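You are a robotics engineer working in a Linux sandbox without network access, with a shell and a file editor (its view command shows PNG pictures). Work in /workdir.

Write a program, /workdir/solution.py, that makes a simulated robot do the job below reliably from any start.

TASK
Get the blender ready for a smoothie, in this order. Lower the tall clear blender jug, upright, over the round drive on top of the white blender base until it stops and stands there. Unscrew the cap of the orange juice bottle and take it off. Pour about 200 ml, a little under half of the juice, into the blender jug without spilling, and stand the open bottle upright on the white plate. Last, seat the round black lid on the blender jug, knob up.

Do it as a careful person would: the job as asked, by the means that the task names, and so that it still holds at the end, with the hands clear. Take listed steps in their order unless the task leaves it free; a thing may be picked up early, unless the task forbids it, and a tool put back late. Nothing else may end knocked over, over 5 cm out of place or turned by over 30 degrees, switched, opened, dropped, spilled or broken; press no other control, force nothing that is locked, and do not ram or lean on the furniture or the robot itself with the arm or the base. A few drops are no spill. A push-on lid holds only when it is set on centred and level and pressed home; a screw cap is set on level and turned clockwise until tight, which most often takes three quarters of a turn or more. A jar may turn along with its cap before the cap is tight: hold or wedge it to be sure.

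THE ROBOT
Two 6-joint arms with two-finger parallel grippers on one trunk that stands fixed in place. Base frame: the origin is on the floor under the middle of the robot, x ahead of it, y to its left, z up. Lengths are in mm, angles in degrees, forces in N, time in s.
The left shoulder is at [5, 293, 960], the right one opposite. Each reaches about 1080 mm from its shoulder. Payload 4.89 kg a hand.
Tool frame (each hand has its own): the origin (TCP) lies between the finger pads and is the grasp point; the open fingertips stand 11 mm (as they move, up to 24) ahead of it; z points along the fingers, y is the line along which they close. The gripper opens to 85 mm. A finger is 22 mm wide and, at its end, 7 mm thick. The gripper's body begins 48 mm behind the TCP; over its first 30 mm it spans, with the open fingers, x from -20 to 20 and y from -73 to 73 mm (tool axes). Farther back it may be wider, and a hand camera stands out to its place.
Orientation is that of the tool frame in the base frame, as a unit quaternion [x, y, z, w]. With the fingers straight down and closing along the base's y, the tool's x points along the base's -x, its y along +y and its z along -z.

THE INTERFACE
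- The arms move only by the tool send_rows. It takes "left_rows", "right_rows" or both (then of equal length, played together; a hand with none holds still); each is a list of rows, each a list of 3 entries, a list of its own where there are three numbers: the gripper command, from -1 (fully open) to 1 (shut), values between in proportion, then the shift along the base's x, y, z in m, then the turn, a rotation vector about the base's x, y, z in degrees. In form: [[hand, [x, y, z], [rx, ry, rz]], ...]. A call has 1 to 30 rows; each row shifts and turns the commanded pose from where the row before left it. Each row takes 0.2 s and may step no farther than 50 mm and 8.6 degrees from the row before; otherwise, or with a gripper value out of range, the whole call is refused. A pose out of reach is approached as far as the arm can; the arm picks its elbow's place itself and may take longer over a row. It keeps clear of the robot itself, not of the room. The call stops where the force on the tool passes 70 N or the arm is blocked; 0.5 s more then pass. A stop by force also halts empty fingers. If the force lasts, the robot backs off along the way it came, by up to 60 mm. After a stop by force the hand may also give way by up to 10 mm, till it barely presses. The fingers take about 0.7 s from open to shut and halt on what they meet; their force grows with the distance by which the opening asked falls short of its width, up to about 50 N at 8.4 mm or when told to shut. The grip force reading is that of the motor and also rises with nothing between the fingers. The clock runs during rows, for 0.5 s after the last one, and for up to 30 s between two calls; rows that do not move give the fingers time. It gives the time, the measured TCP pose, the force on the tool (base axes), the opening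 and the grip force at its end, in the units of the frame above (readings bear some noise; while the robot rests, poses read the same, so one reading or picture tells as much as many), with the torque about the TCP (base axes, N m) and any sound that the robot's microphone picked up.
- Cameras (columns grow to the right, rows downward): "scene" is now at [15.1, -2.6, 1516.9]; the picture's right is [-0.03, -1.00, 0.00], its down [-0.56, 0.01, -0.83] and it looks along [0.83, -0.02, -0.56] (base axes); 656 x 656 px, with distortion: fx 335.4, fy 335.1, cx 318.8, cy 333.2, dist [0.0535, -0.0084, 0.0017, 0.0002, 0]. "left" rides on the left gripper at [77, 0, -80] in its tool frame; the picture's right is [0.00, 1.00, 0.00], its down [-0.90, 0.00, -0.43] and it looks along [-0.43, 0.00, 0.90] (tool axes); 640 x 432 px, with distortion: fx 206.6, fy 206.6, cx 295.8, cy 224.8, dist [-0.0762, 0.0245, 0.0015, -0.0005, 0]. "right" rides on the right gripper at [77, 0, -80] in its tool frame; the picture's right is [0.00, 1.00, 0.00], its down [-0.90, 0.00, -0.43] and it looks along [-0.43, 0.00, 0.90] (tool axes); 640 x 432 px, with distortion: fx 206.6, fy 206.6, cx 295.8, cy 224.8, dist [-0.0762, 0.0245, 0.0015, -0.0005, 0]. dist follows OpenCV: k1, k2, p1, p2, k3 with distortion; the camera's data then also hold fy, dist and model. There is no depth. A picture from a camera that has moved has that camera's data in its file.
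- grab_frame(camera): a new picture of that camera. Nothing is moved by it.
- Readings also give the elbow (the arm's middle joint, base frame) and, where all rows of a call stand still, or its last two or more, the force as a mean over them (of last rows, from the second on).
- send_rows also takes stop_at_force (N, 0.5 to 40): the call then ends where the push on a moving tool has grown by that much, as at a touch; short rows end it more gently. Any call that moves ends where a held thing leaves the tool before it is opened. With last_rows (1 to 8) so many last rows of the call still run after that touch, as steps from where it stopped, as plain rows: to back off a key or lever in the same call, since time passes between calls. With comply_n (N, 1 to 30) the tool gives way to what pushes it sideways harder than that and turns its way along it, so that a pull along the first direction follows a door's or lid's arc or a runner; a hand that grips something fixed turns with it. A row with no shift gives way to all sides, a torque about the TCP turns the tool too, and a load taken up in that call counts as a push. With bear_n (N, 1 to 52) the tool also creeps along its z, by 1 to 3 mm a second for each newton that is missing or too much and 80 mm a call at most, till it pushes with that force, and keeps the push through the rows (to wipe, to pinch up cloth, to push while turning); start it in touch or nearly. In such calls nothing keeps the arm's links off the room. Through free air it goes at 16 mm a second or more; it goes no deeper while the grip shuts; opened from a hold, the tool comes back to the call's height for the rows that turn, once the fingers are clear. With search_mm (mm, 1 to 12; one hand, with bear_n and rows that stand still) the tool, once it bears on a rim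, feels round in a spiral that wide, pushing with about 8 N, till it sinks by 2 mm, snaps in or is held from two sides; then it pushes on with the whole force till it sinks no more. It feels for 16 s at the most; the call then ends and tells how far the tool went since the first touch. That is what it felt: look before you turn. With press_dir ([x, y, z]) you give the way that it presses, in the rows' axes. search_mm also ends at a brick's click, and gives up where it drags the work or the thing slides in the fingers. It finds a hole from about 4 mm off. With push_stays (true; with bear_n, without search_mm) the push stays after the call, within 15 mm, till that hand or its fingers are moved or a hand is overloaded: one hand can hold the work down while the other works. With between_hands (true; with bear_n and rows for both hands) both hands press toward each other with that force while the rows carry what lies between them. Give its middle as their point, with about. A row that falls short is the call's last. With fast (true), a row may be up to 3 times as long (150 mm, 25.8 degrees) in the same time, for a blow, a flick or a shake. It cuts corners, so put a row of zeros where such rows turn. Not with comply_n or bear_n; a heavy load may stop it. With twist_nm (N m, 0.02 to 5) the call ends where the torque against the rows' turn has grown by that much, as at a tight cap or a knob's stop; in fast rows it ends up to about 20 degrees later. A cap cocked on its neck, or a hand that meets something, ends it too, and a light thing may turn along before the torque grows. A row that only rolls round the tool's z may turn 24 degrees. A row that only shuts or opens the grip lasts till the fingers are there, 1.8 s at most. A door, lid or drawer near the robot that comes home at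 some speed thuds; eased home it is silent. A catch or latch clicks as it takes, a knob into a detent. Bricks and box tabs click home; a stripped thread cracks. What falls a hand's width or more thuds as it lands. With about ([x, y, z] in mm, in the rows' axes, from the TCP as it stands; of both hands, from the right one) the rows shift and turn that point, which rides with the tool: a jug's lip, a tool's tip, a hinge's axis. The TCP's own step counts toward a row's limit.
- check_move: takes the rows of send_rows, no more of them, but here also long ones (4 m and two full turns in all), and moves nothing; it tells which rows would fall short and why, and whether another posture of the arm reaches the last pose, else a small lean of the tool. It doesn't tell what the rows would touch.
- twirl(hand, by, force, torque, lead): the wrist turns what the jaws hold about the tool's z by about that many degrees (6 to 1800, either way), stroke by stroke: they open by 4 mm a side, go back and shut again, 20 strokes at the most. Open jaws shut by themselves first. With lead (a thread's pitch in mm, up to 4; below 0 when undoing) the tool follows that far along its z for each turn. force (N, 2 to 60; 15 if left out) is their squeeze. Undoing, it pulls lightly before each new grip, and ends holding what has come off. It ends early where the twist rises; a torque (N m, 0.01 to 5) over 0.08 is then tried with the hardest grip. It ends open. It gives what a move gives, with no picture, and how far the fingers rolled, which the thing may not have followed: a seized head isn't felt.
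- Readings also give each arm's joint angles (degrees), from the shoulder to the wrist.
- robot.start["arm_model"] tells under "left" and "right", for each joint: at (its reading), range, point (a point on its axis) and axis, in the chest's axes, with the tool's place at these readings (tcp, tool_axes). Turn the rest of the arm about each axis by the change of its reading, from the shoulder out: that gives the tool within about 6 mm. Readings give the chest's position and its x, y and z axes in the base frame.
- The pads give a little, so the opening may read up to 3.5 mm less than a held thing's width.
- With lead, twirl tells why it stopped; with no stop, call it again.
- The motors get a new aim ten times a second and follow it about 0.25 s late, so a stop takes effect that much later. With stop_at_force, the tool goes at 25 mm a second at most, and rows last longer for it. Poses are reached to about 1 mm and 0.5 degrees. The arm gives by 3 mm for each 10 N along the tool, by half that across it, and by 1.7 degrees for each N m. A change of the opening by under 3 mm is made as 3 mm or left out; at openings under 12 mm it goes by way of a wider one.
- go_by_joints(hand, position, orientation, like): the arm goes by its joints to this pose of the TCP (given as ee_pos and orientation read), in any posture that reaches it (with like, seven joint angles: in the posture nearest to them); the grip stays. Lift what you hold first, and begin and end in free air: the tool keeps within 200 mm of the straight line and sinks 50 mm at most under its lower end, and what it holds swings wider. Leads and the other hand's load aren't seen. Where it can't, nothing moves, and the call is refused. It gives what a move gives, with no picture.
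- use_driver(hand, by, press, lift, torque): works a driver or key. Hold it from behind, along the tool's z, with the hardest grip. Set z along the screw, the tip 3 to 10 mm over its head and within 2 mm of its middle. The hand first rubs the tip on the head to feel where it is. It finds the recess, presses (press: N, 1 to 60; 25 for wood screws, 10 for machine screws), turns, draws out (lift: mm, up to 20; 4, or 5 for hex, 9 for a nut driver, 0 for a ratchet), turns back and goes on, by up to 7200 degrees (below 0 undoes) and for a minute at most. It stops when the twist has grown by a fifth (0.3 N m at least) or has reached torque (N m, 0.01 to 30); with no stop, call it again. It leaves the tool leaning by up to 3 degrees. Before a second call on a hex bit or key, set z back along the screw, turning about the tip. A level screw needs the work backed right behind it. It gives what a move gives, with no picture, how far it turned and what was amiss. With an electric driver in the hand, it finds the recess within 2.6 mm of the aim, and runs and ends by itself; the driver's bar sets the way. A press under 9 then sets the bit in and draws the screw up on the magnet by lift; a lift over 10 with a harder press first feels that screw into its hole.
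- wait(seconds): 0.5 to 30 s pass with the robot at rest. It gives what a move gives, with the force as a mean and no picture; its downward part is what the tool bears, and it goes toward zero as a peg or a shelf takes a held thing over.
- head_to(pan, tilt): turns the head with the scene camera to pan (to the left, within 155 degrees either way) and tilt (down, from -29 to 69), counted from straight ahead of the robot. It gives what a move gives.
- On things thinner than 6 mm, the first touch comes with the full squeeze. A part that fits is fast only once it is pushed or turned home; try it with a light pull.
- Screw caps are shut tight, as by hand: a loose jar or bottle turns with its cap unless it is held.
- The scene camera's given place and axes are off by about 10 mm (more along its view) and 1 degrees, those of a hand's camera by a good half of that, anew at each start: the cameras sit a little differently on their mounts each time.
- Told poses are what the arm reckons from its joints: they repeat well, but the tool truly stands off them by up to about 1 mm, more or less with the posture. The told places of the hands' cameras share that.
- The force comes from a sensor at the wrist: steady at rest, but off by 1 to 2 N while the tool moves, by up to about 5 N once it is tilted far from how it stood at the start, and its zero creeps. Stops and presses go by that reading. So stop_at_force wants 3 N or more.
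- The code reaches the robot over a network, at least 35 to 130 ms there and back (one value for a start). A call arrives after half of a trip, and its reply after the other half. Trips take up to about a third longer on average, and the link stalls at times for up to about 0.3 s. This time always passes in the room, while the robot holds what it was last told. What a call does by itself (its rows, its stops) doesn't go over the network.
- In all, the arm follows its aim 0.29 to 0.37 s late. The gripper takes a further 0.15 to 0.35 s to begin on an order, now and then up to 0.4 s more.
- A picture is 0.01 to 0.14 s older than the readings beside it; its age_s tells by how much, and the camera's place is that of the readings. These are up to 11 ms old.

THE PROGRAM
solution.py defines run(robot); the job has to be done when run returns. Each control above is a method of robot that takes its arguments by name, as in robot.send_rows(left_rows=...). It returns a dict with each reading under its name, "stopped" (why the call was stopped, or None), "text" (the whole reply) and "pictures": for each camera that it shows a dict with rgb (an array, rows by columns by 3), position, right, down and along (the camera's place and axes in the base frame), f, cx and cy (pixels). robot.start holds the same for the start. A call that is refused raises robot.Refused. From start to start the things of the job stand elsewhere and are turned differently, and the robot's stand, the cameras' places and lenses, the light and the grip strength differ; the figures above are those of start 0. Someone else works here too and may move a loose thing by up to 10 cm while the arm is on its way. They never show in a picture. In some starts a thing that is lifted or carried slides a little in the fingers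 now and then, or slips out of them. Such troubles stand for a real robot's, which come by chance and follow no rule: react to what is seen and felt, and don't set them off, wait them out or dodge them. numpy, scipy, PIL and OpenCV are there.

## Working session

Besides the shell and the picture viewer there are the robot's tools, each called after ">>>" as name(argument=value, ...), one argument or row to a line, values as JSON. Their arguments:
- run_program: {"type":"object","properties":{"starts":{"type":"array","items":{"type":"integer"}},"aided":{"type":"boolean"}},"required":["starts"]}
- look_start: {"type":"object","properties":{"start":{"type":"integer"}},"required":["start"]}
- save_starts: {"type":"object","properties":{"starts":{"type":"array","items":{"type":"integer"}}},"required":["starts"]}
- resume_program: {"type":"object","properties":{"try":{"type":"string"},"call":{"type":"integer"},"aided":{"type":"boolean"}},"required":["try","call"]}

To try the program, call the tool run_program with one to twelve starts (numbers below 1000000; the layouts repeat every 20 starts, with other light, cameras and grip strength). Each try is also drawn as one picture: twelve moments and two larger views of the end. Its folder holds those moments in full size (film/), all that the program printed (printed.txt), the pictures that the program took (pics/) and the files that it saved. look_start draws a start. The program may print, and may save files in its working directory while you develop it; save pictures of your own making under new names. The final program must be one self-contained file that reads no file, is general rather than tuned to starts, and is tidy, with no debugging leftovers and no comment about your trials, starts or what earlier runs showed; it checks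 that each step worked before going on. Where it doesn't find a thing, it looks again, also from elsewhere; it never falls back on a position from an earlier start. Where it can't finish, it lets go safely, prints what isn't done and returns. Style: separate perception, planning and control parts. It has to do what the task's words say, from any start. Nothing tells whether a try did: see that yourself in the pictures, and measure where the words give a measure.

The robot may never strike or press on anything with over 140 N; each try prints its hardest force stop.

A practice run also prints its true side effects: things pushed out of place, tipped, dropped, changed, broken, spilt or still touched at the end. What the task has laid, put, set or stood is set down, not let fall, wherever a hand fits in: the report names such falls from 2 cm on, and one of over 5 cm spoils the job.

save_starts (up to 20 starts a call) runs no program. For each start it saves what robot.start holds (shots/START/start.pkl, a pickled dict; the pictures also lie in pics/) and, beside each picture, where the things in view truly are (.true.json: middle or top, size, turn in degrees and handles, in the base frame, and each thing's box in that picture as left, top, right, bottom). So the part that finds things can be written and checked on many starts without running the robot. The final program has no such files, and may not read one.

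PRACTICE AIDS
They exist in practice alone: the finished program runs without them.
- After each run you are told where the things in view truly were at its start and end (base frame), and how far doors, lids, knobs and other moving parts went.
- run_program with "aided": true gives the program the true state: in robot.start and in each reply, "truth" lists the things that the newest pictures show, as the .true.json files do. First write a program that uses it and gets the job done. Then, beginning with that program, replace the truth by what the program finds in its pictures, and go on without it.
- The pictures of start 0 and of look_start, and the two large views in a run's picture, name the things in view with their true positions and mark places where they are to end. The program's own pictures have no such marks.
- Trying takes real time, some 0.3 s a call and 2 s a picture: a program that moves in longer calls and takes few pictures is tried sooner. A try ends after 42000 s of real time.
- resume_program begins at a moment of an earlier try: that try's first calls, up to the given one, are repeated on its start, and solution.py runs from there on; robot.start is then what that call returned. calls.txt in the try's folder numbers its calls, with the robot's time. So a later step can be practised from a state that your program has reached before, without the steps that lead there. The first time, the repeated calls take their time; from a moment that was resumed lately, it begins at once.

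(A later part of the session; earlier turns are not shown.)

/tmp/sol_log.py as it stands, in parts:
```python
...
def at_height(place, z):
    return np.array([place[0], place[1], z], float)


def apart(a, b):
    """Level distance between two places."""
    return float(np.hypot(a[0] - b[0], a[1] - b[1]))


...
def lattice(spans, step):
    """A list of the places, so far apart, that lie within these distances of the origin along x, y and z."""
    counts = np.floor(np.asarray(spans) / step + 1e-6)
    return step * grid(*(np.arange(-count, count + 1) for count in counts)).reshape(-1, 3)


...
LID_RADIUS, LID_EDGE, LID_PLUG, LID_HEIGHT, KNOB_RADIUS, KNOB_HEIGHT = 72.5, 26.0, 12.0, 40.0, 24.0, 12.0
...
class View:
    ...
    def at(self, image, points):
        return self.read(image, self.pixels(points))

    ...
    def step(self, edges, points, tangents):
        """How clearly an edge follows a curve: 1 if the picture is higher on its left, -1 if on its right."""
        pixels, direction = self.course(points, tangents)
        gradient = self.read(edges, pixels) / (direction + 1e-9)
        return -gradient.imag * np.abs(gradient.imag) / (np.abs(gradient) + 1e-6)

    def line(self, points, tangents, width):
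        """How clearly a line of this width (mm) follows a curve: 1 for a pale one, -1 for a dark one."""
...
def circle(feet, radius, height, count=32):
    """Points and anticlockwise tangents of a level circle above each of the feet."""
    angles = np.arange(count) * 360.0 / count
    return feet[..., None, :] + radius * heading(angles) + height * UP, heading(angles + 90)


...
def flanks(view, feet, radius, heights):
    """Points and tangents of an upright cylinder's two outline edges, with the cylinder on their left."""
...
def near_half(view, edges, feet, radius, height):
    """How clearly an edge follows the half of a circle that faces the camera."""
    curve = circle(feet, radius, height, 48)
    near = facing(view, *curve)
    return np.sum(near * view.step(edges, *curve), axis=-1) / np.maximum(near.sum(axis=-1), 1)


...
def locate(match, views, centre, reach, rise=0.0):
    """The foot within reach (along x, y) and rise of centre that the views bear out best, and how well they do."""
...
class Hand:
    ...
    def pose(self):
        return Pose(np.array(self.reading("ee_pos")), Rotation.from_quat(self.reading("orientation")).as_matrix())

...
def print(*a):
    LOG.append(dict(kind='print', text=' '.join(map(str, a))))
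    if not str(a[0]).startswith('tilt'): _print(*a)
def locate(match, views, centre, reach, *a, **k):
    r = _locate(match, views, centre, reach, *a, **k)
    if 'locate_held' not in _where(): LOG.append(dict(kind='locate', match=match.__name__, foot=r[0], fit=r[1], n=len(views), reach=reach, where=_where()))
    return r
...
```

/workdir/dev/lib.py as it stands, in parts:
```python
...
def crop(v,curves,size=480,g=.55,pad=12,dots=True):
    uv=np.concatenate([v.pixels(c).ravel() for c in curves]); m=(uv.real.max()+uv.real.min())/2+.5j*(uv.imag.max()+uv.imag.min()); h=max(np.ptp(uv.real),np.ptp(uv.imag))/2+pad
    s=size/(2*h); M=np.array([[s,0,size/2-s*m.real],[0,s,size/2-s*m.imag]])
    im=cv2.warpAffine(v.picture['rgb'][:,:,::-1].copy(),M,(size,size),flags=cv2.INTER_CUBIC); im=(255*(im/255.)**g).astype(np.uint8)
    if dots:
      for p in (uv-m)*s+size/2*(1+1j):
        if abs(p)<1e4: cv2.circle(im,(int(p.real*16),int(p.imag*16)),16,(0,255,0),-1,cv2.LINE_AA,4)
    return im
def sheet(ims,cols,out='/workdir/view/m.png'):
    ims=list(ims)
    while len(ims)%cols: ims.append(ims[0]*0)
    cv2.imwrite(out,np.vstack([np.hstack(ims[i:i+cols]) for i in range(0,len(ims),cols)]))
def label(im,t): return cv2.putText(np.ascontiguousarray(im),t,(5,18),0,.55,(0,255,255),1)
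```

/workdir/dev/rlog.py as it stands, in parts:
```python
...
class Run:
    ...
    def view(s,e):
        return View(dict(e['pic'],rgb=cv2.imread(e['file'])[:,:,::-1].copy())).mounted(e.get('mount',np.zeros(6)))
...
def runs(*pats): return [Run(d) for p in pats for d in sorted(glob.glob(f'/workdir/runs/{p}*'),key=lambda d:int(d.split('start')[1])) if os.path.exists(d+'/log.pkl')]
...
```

View /workdir/view/m.png

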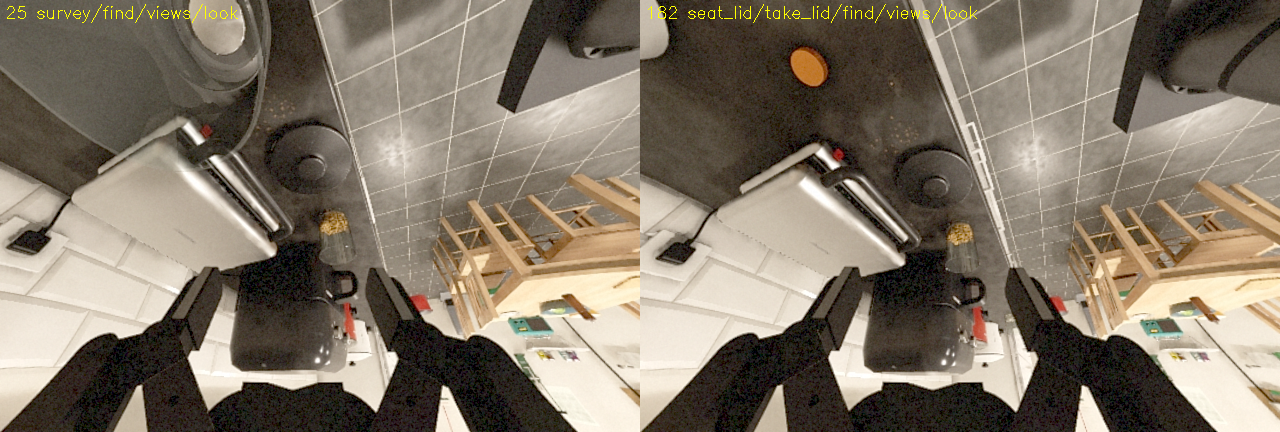

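View /workdir/runs/017_start12/film.png

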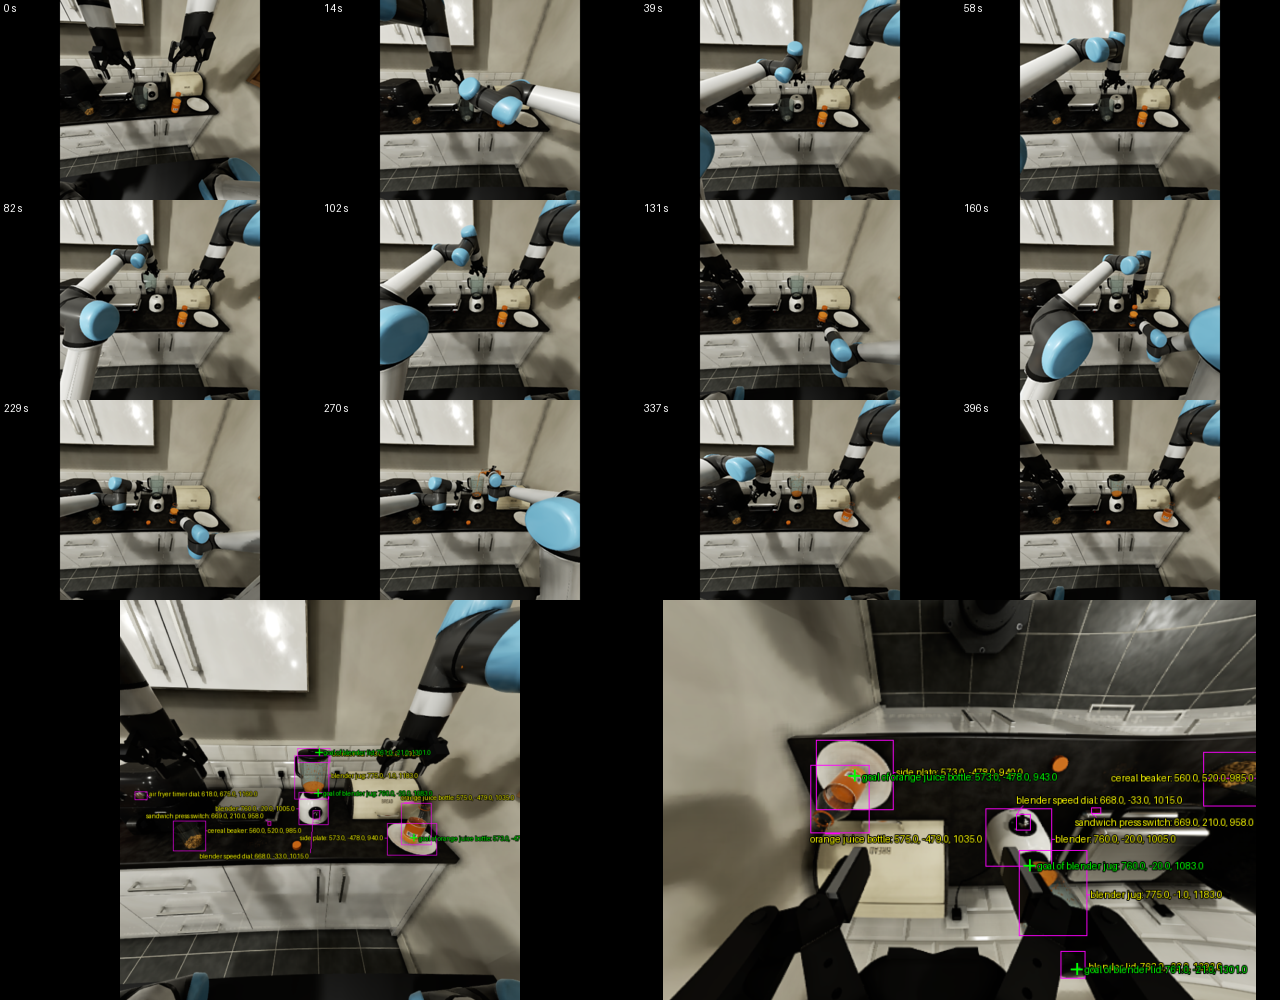

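```bash
cd /workdir/dev; cat > t_lid7.py <<'E'
from rlog import *
import collections
def data():
    out=[]
    for r in runs('015','016','017'):
        k=0
        for e in r.G:
            if 'take_lid' in e['where'] and 'lid' in e['now'] and not e['held']:
                v=r.view(e); t=e['now']['lid']['foot']; t=at_height(t,930); d=np.linalg.norm(v.pose.p-t)
                k+=1
                if k<=16: out.append((r.name,e['n'],v,t,d))
    return out
def ev(match,D,prep=lambda v,d:v,verbose=False):
    B=collections.defaultdict(list)
    for nm,n,v,t,d in D:
        v=prep(v,d); f,fit=locate(match,[v],t+[2,-3,0],12); feet=t+lattice([120,120,0],3); F=np.concatenate([match(v,p) for p in np.array_split(feet,3)]); far=np.linalg.norm(feet-t,axis=1)>15
        B[0 if d>300 else 1 if d>215 else 2 if d>172 else 3].append((apart(f,t),fit,F[far].max(),F[far].max()/fit))
        if verbose and d<215: print(nm,n,round(d),np.round(f-t,1),round(fit,2),round(F[far].max(),2),np.round(feet[far][F[far].argmax()]-t))
    print(' | '.join('n%d err %.1f/%.1f fit %.2f/%.2f riv %.2f ratio %.2f/%.2f'%(len(a),a[:,0].mean(),a[:,0].max(),a[:,1].min(),a[:,1].mean(),a[:,2].max(),a[:,3].mean(),a[:,3].max()) for a in (np.array(B[k]) for k in sorted(B))),flush=True)
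if __name__=='__main__':
    D=data(); print(sorted(round(d[4]) for d in D))
    for s,fl in ((0,.03),(1.2,.02),(2,.012),(2,.025),(3,.01)):
        def prep(v,d):
            v=copy.copy(v); L=np.log(ndimage.gaussian_filter(v.light,s)+4); dn,rt=np.gradient(ndimage.gaussian_filter(L,.5)); v.dim_edges=(rt+1j*dn)/(ndimage.maximum_filter(np.hypot(rt,dn),int(5+2*s)|1)+fl); return v
        print(s,fl,end=': '); ev(lid_match,D,prep)
E
python3 t_lid7.py
```

```text
[136, 137, 138, 139, 140, 141, 146, 146, 149, 161, 161, 161, 162, 164, 164, 166, 166, 169, 170, 172, 174, 183, 203, 213, 214, 214, 215, 215, 215, 216, 218, 218, 218, 219, 221, 222, 222, 222, 222, 223, 223, 223, 228, 402, 402, 403, 424, 425, 425, 425, 425, 425, 425, 426, 427, 427, 427, 427, 427, 429, 429, 429, 429, 429, 429, 430, 431, 431, 431, 432, 433, 433, 433, 433, 433, 433, 433, 433, 434, 434, 434, 434, 435, 435, 435, 436, 436, 436, 437, 438]
0 0.03: n47 err 1.5/3.3 fit 0.55/0.63 riv 0.38 ratio 0.41/0.62 | n14 err 3.0/4.7 fit 0.43/0.53 riv 0.39 ratio 0.63/0.89 | n10 err 3.3/4.6 fit 0.39/0.48 riv 0.40 ratio 0.71/1.00 | n19 err 5.0/13.3 fit 0.24/0.36 riv 0.41 ratio 1.09/1.60
1.2 0.02: n47 err 1.7/4.2 fit 0.45/0.58 riv 0.42 ratio 0.53/0.78 | n14 err 3.3/5.4 fit 0.43/0.57 riv 0.42 ratio 0.66/0.99 | n10 err 3.8/6.2 fit 0.41/0.52 riv 0.44 ratio 0.71/1.00 | n19 err 5.5/13.4 fit 0.25/0.39 riv 0.47 ratio 1.11/1.55
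2 0.012: n47 err 2.4/5.0 fit 0.34/0.51 riv 0.47 ratio 0.68/0.95 | n14 err 3.8/6.1 fit 0.44/0.58 riv 0.47 ratio 0.71/1.03 | n10 err 4.3/6.8 fit 0.44/0.55 riv 0.50 ratio 0.74/1.01 | n19 err 4.7/10.4 fit 0.31/0.42 riv 0.54 ratio 1.12/1.43
2 0.025: n47 err 2.4/5.0 fit 0.33/0.48 riv 0.43 ratio 0.64/0.92 | n14 err 3.8/6.1 fit 0.41/0.54 riv 0.43 ratio 0.69/1.01 | n10 err 4.2/6.8 fit 0.41/0.51 riv 0.46 ratio 0.74/1.01 | n19 err 4.7/10.3 fit 0.30/0.39 riv 0.50 ratio 1.11/1.41
3 0.01: n47 err 3.9/7.5 fit 0.25/0.41 riv 0.50 ratio 0.87/1.30 | n14 err 4.5/7.6 fit 0.43/0.56 riv 0.51 ratio 0.77/1.18 | n10 err 4.8/7.5 fit 0.46/0.55 riv 0.51 ratio 0.76/1.04 | n19 err 4.9/9.2 fit 0.36/0.43 riv 0.57 ratio 1.17/1.54
```

```bash
cd /workdir/dev; cat > t_lid8.py <<'E'
from t_lid7 import *
D=data()
sel=[d for d in D if d[4]<175]; 
ims=[]
for nm,n,v,t,d in sel[::2][:9]:
    ims.append(label(crop(v,[circle(t,LID_RADIUS,24,24)[0],circle(t,24,28,12)[0],circle(t,24,40,12)[0]],size=520,g=.45)[110:400],f'{nm} {n} {d:.0f}'))
sheet(ims,3)
for lo,hi in((0,150),(150,200),(200,300),(300,500)):
    S_=[d for d in D if lo<d[4]<=hi]
    print(lo,len(S_))
    for R,zs in((72.5,np.arange(10,31,2)),(24,np.arange(24,45,2))):
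        A=np.array([[near_half(v,v.dim_edges,t,R,z) for z in zs] for nm,n,v,t,d in S_]); print('  ',R,' '.join(f'{z}:{m:.2f}' for z,m in zip(zs,A.mean(0))))
    A=np.array([[v.step(v.dim_edges,*flanks(v,t,R,[30,33,36])).mean() for R in (20,22,23,24,25,26,28)] for nm,n,v,t,d in S_]); print('   flanks',A.mean(0))
E
python3 t_lid8.py
```

```text
0 9
   72.5 10:-0.10 12:-0.05 14:-0.05 16:0.00 18:0.04 20:0.23 22:0.36 24:0.08 26:-0.23 28:-0.05 30:0.03
   24 24:-0.17 26:-0.14 28:-0.12 30:-0.21 32:-0.04 34:0.01 36:0.24 38:-0.04 40:0.32 42:0.23 44:0.19
   flanks [ 0.12  0.04 -0.2  -0.59 -0.38 -0.08 -0.04]
150 13
   72.5 10:-0.07 12:-0.01 14:-0.08 16:-0.05 18:0.04 20:0.21 22:0.31 24:0.13 26:-0.23 28:-0.11 30:-0.04
   24 24:-0.27 26:-0.21 28:-0.27 30:-0.23 32:-0.08 34:0.05 36:0.30 38:0.08 40:0.08 42:0.13 44:0.15
   flanks [ 0.04 -0.1  -0.38 -0.48 -0.12  0.14 -0.  ]
200 21
   72.5 10:-0.09 12:-0.06 14:-0.07 16:-0.03 18:0.06 20:0.23 22:0.38 24:0.31 26:-0.01 28:-0.07 30:-0.03
   24 24:-0.28 26:-0.22 28:-0.35 30:-0.35 32:-0.05 34:0.18 36:0.38 38:0.21 40:-0.13 42:-0.09 44:-0.06
   flanks [ 0.01 -0.15 -0.17 -0.05  0.16  0.22 -0.05]
300 47
   72.5 10:-0.19 12:-0.15 14:-0.07 16:0.06 18:0.21 20:0.38 22:0.52 24:0.57 26:0.53 28:0.42 30:0.28
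   24 24:-0.14 26:-0.22 28:-0.27 30:-0.24 32:-0.10 34:0.14 36:0.38 38:0.52 40:0.48 42:0.32 44:0.14
   flanks [ 0.09  0.27  0.3   0.27  0.2   0.11 -0.03]
```

View /workdir/view/m.png

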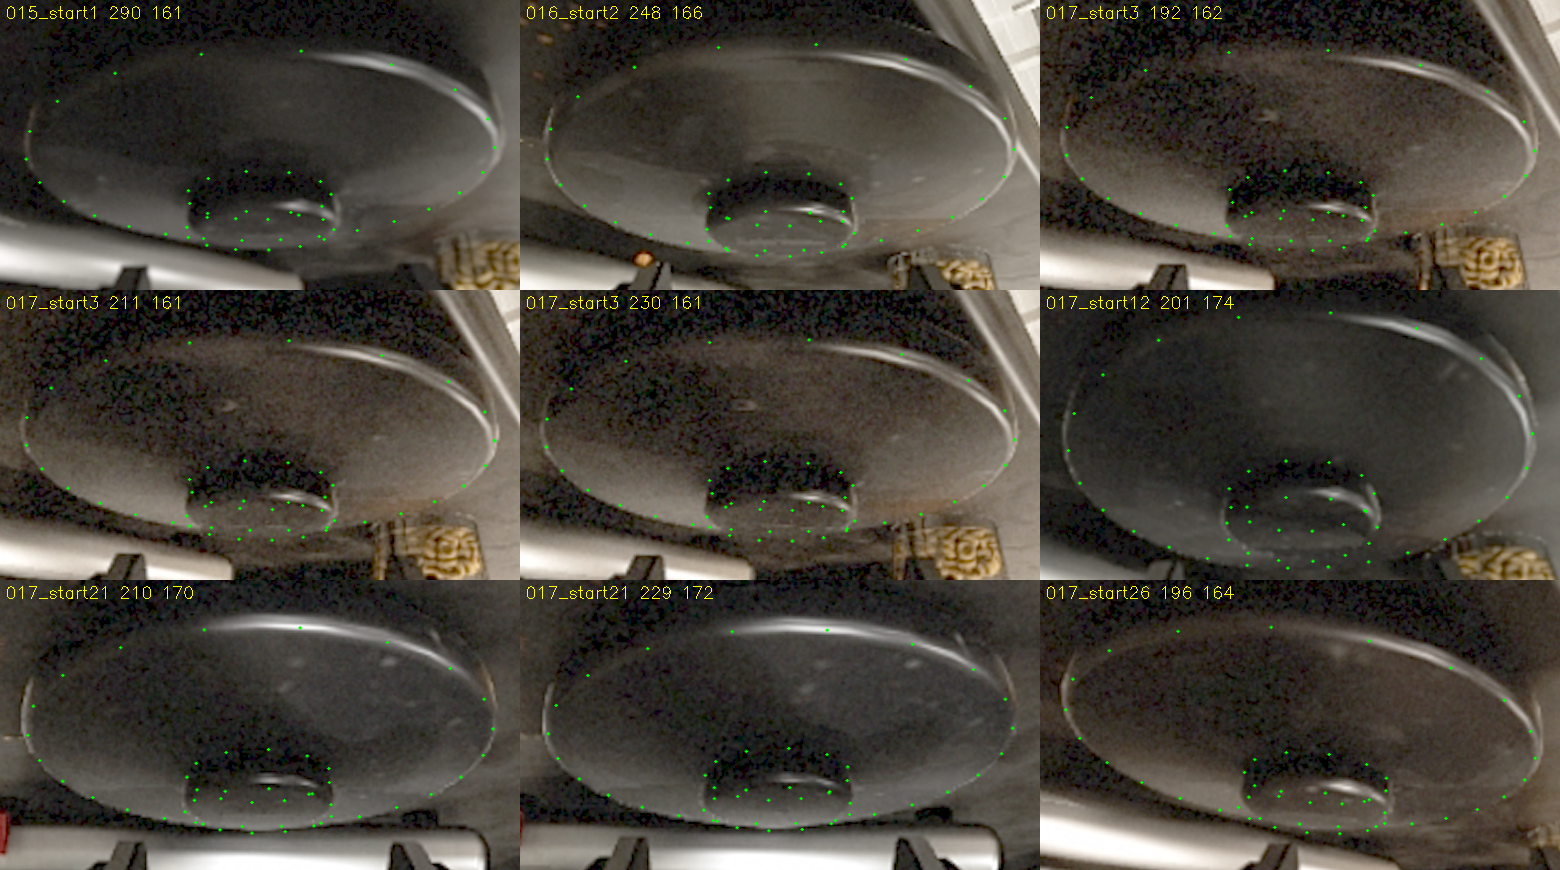

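```bash
cd /workdir/dev; cat > t_lid9.py <<'E'
from t_lid7 import *
D=[d for i,d in enumerate(data()) if d[4]<300 or i%3==0]
P=lambda a:np.maximum(a,0)
def pale(view,feet): return np.clip((130-np.percentile(view.at(view.light, circle(feet, 50, LID_EDGE, 8)[0]), 80, axis=-1))/40,0,1)
def nh(v,f,R,z): return near_half(v,v.dim_edges,f,R,z)
def m1(v,f): return np.sqrt(P(nh(v,f,72.5,22.5))*P(nh(v,f,24,36.5)))*pale(v,f)
def m2(v,f): return np.sqrt(P(nh(v,f,72.5,22.5))*P(.6*(nh(v,f,24,36.5)-nh(v,f,24,28.5))))*pale(v,f)
def m3(v,f):
    fl=v.step(v.dim_edges,*flanks(v,f,23,[30,33,36])).mean(-1)
    return np.sqrt(P(nh(v,f,72.5,22.5))*P(.5*(nh(v,f,24,36.5)-nh(v,f,24,28.5))-.4*fl))*pale(v,f)
def m4(v,f):
    fl=v.step(v.dim_edges,*flanks(v,f,23,[30,33,36])).mean(-1); ln=P(v.line(*circle(f,71.5,24.5,48),2.5)).mean(-1)
    return np.sqrt(P(.6*nh(v,f,72.5,22.5)+ln)*P(.5*(nh(v,f,24,36.5)-nh(v,f,24,28.5))-.4*fl))*pale(v,f)
def m5(v,f):
    fl=v.step(v.dim_edges,*flanks(v,f,23,[30,33,36])).mean(-1); ed=np.abs(v.step(v.dim_edges,*circle(f,72.5,23,48))).mean(-1)
    return np.sqrt(P(.5*nh(v,f,72.5,22.5)+.5*ed)*P(.5*(nh(v,f,24,36.5)-nh(v,f,24,28.5))-.4*fl))*pale(v,f)
for m in (m1,m2,m3,m4,m5): print(m.__name__,end=' '); ev(m,D)
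E
python3 t_lid9.py
```

```text
m1 n16 err 2.2/4.4 fit 0.56/0.63 riv 0.32 ratio 0.40/0.52 | n14 err 2.4/3.9 fit 0.43/0.57 riv 0.38 ratio 0.58/0.82 | n10 err 3.1/4.0 fit 0.38/0.50 riv 0.41 ratio 0.68/1.02 | n19 err 2.3/4.6 fit 0.33/0.40 riv 0.46 ratio 0.98/1.32
m2 n16 err 1.8/3.8 fit 0.53/0.57 riv 0.26 ratio 0.36/0.45 | n14 err 2.4/3.5 fit 0.38/0.57 riv 0.31 ratio 0.49/0.81 | n10 err 2.5/4.0 fit 0.38/0.50 riv 0.39 ratio 0.55/1.03 | n19 err 2.1/3.5 fit 0.31/0.40 riv 0.42 ratio 0.84/1.11
m3 n16 err 1.4/4.2 fit 0.36/0.44 riv 0.25 ratio 0.48/0.59 | n14 err 1.5/3.0 fit 0.39/0.51 riv 0.29 ratio 0.48/0.70 | n10 err 1.3/2.3 fit 0.42/0.48 riv 0.36 ratio 0.52/0.81 | n19 err 1.6/2.8 fit 0.34/0.43 riv 0.38 ratio 0.71/0.89
m4 n16 err 1.4/4.2 fit 0.33/0.36 riv 0.20 ratio 0.48/0.58 | n14 err 1.4/2.7 fit 0.36/0.48 riv 0.24 ratio 0.45/0.67 | n10 err 1.6/2.9 fit 0.41/0.46 riv 0.30 ratio 0.47/0.71 | n19 err 1.6/3.1 fit 0.31/0.40 riv 0.31 ratio 0.65/0.82
m5 n16 err 1.5/4.4 fit 0.36/0.43 riv 0.26 ratio 0.53/0.61 | n14 err 1.3/3.0 fit 0.38/0.48 riv 0.30 ratio 0.57/0.77 | n10 err 1.4/2.0 fit 0.39/0.45 riv 0.38 ratio 0.64/0.97 | n19 err 1.7/2.9 fit 0.32/0.40 riv 0.38 ratio 0.83/1.03
```

```bash
cd /workdir/dev; python3 - <<'E'
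from rlog import *
for r in runs('015','016','017'):
    T=[e['text'].split() for e in r.L if e['kind']=='print' and e['text'].startswith('tilt')]
    if T: print(r.name,' '.join('%s:%s/%s'%(t[1],t[3],t[5][:5].split('.')[0]) for t in T))
r=Run('017_start7')
for e in r.G:
    if 50<e['n']<68 and 'jug' in e['now']: print(e['n'],e['now']['jug']['raw']['centre'],e['now']['jug']['yaw'])
for e in r.L:
    if 52<e.get('n',0)<60 and e['kind']=='send_rows': print(e['n'],e['args'],e['read']['left_ee_pos'],e['read']['left_force'],e['read']['left_finger_gap'],e['read']['time'],e['read']['stopped'])
E
```

```text
Traceback (most recent call last):
  File "<stdin>", line 4, in <module>
  File "<stdin>", line 4, in <genexpr>
IndexError: list index out of range
```

```bash
cd /workdir/dev; python3 - <<'E'
from rlog import *
for r in runs('016','017'):
    T=[e['text'].split() for e in r.L if e['kind']=='print' and e['text'].startswith('tilt')]
    if T: print(r.name,' '.join('%s:%s/%s'%(t[1],t[3],t[-1][:5].split('.')[0]) for t in T))
r=Run('017_start7')
for e in r.G:
    if 50<e['n']<68 and 'jug' in e['now']: print(e['n'],e['now']['jug']['raw']['centre'],e['now']['jug']['yaw'])
for e in r.L:
    if 52<e.get('n',0)<60 and e['kind']=='send_rows': print(e['n'],e['args'],e['read']['left_ee_pos'],e['read']['left_force'],e['read']['left_finger_gap'],e['read']['time'],e['read']['stopped'])
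E
```

```text
Traceback (most recent call last):
  File "<stdin>", line 4, in <module>
  File "<stdin>", line 4, in <genexpr>
IndexError: list index out of range
```

```bash
cd /workdir/dev; python3 - <<'E'
from rlog import *
for r in runs('017'):
    T=[e['text'].split() for e in r.L if e['kind']=='print' and e['text'].startswith('tilt')]
    if T: print(r.name,' '.join('%s:%s/%s'%(t[1],t[3],t[-1][:5].split('.')[0]) for t in T))
r=Run('017_start7')
for e in r.G:
    if 50<e['n']<68 and 'jug' in e['now']: print(e['n'],e['now']['jug']['raw']['centre'],e['now']['jug']['yaw'])
for e in r.L:
    if 52<e.get('n',0)<60 and e['kind']=='send_rows': print(e['n'],e['args'],e['read']['left_ee_pos'],e['read']['left_force'],e['read']['left_finger_gap'],e['read']['time'],e['read']['stopped'])
E
```

```text
017_start3 67.0:-96/None 70.3:-79/None 72.8:-25/None 76.0:-46/None 79.2:29/50 82.3:15/117 83.7:73/171 85.4:161/187 63.9:195/218
017_start12 67.2:-44/None 69.8:-28/None 72.8:3/None 76.3:-22/None 78.7:-33/50 82.0:37/115 84.5:139/180 85.0:149/196 64.1:146/213
017_start21 66.9:83/None 69.9:32/None 73.2:58/None 75.8:58/None 79.2:85/50 81.8:163/None 83.1:158/144 84.6:162/164 85.5:205/196 63.9:300/210
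017_start26 66.7:-16/None 70.3:-14/None 72.9:-7/None 76.1:-25/23 78.9:25/59 81.9:87/106 84.8:126/178 84.8:156/207 64.3:229/210
52 [494.0, 86.0, 1033.0] -80.0
56 [490.0, 82.0, 1064.0] -80.0
63 [515.0, 87.0, 1033.0] -104.0
66 [515.0, 87.0, 1033.0] -104.0
53 {'left_rows': 3} [432.8, 77.7, 1122.0] [0.3, 1.5, 0.0] 7.6 76.3 None
54 {'left_rows': 8} [433.4, 77.5, 1156.8] [0.3, 1.5, -7.9] 6.8 78.7 None
57 {'left_rows': 11} [490.6, 72.5, 1246.1] [-1.2, 1.6, 0.1] 0.0 82.2 stopped in row 7 (left hand): the held thing left the tool; the commanded pose is now the measured one
58 {'left_rows': 3} [490.6, 72.4, 1246.1] [-1.0, 1.8, -0.2] 50.0 84.2 None
59 {'left_rows': 10} [452.6, 99.2, 1301.4] [0.0, 1.9, -0.3] 50.0 87.0 None
```

```bash
cd /workdir/dev; python3 - <<'E'
from rlog import *
for r in runs('017'):
    o=[];last=None
    for e in r.L:
        if 'read' in e and 'right_finger_gap' in e['read'] and e['read']['right_finger_gap']<80:
            R=e['read']; g=R['right_finger_gap']
            if last is None or abs(g-last)>0.5: o.append(f"{e['n']}{e['where'][:4]}:{g}/{R['right_grip_force']:.0f}"); last=g
    print(r.name,' '.join(o))
for r in runs('017'):
    o=[];last=None
    for e in r.L:
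        if 'read' in e and 'left_finger_gap' in e['read'] and e['read']['left_grip_force']>5:
            R=e['read']; g=R['left_finger_gap']
            if last is None or abs(g-last)>0.9: o.append(f"{e['n']}{e['where'][:6]}:{g}/{R['left_grip_force']:.0f}"); last=g
    print(r.name,' '.join(o))
E
python3 rlog.py 017_start21 stand_b | grep -v weighed;python3 rlog.py 017_start26 stand_b | grep -v "weighed\|>>"; python3 rlog.py 017_start12 open_b | grep -v "weighed\|>>"
```

```text
017_start3 96open:65.5/33
017_start7 123open:59.1/0
017_start12 97open:64.0/33
017_start16 101open:59.2/0
017_start21 96open:66.4/31
017_start26 100open:63.6/41
017_start3 53seat_j:7.8/55 54seat_j:6.7/56 103open_b:38.9/56
017_start7 53seat_j:7.6/53 57seat_j:0.0/44 78seat_j:8.1/54
017_start12 53seat_j:7.6/58 112open_b:39.6/59 205seat_l:51.6/58
017_start16 55seat_j:9.0/64 56seat_j:8.0/65
017_start21 54seat_j:6.0/50 103open_b:39.6/51
017_start26 57seat_j:5.6/63 107open_b:39.2/62
== 017_start21
  >> The jug holds about 210 ml of juice.
171   held bottle centre err [-0.7  0.5 -0.1] tilt 0 gap 66.4
171 stand_bottle/confirm/sight far_rim 1 0.69 [3.7 0.2 0. ]
174   held bottle centre err [-0.8  0.7 -0.5] tilt 1 gap 66.4
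177 stand_bottle/set_down/touch_down r [557.9, -379.7, 1026.6] [-4.8, -1.2, -2.7] 66.4 stopped in row 11 (right hand): the force on the tool changed by as mu 
178 stand_bottle/set_down/touch_down r [557.9, -379.7, 1026.6] [-5.1, -0.8, -1.2] 66.4 stopped in row 5 (right hand): the force on the tool changed by as muc 
182 stand_bottle/confirm/sight bottle 1 0.52 [1.2 0.1 0. ]
  >> Trying again: the lid is not where it was.
  >> Trying again: the lid is not where it was.
  >> Trying again: the lid is not where it was.
  >> Trying again: the lid is not where it was.
  >> Trying again: the lid is not where it was.
  >> Giving up: the lid is not where it was. Not done: seat the lid on the jug.
== 017_start26
171   held bottle centre err [-2.5  0.4  0.2] tilt 0 gap 63.6
171 stand_bottle/confirm/sight far_rim 1 0.67 [1.5 0.3 0. ]
174   held bottle centre err [-2.6  0.6  0.5] tilt 1 gap 63.6
177 stand_bottle/set_down/touch_down r [564.3, -317.7, 1026.7] [0.0, 1.3, 1.5] 63.6 stopped in row 11 (right hand): the force on the tool changed by as mu 
178 stand_bottle/set_down/touch_down r [564.1, -317.7, 1026.7] [-0.1, 1.4, 1.7] 63.6 stopped in row 4 (right hand): the force on the tool changed by as muc 
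182 stand_bottle/confirm/sight bottle 1 0.54 [0.4 0.1 0. ]
== 017_start12
79 open_bottle/take_bottle/find bottle 1 0.65 [1.6 1.  0. ]
83 open_bottle/take_bottle/find bottle 2 0.62 [1.3 0.5 0. ]
87 n_bottle/take_bottle/confirm/sight bottle 1 0.68 [1.5 0.5 0. ]
90 n_bottle/take_bottle/confirm/sight bottle 1 0.69 [0.1 0.5 0. ]
93 n_bottle/take_bottle/confirm/sight bottle 1 0.69 [0.4 0.6 0. ]
96 n_bottle/take_bottle/confirm/sight bottle 1 0.65 [-0.7  0.1  0. ]
102   held bottle centre err [-1.2  0.  -0.1] tilt 0 gap 64.0
104 le/unscrew_cap/set_down/touch_down r [522.4, -162.7, 1020.8] [-0.6, -1.3, -2.2] 64.0 stopped in row 27 (right hand): the force on the tool changed by as mu 
105 le/unscrew_cap/set_down/touch_down r [522.5, -162.7, 1020.8] [0.5, -1.5, -2.2] 64.0 stopped in row 4 (right hand): the force on the tool changed by as muc 
108   held bottle centre err [-1.2 -0.8  0.2] tilt 0 gap 85.2
108 open_bottle/unscrew_cap cap 1 0.51 [ 1.5 -1.9 -1. ]
112 open_bottle/unscrew_cap/twirl l [526.7, -162.6, 1147.6] [0.0, 0.1, -1.0] 39.6 it has come off its thread and is still held 
120 ottle/put_away/set_down/touch_down l [535.7, 57.7, 953.1] [0.1, 0.3, 1.0] 39.6 stopped in row 28 (left hand): the force on the tool changed by as muc 
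121 ottle/put_away/set_down/touch_down l [535.7, 57.7, 953.1] [0.0, 0.2, 1.1] 39.6 stopped in row 5 (left hand): the force on the tool changed by as much 
```

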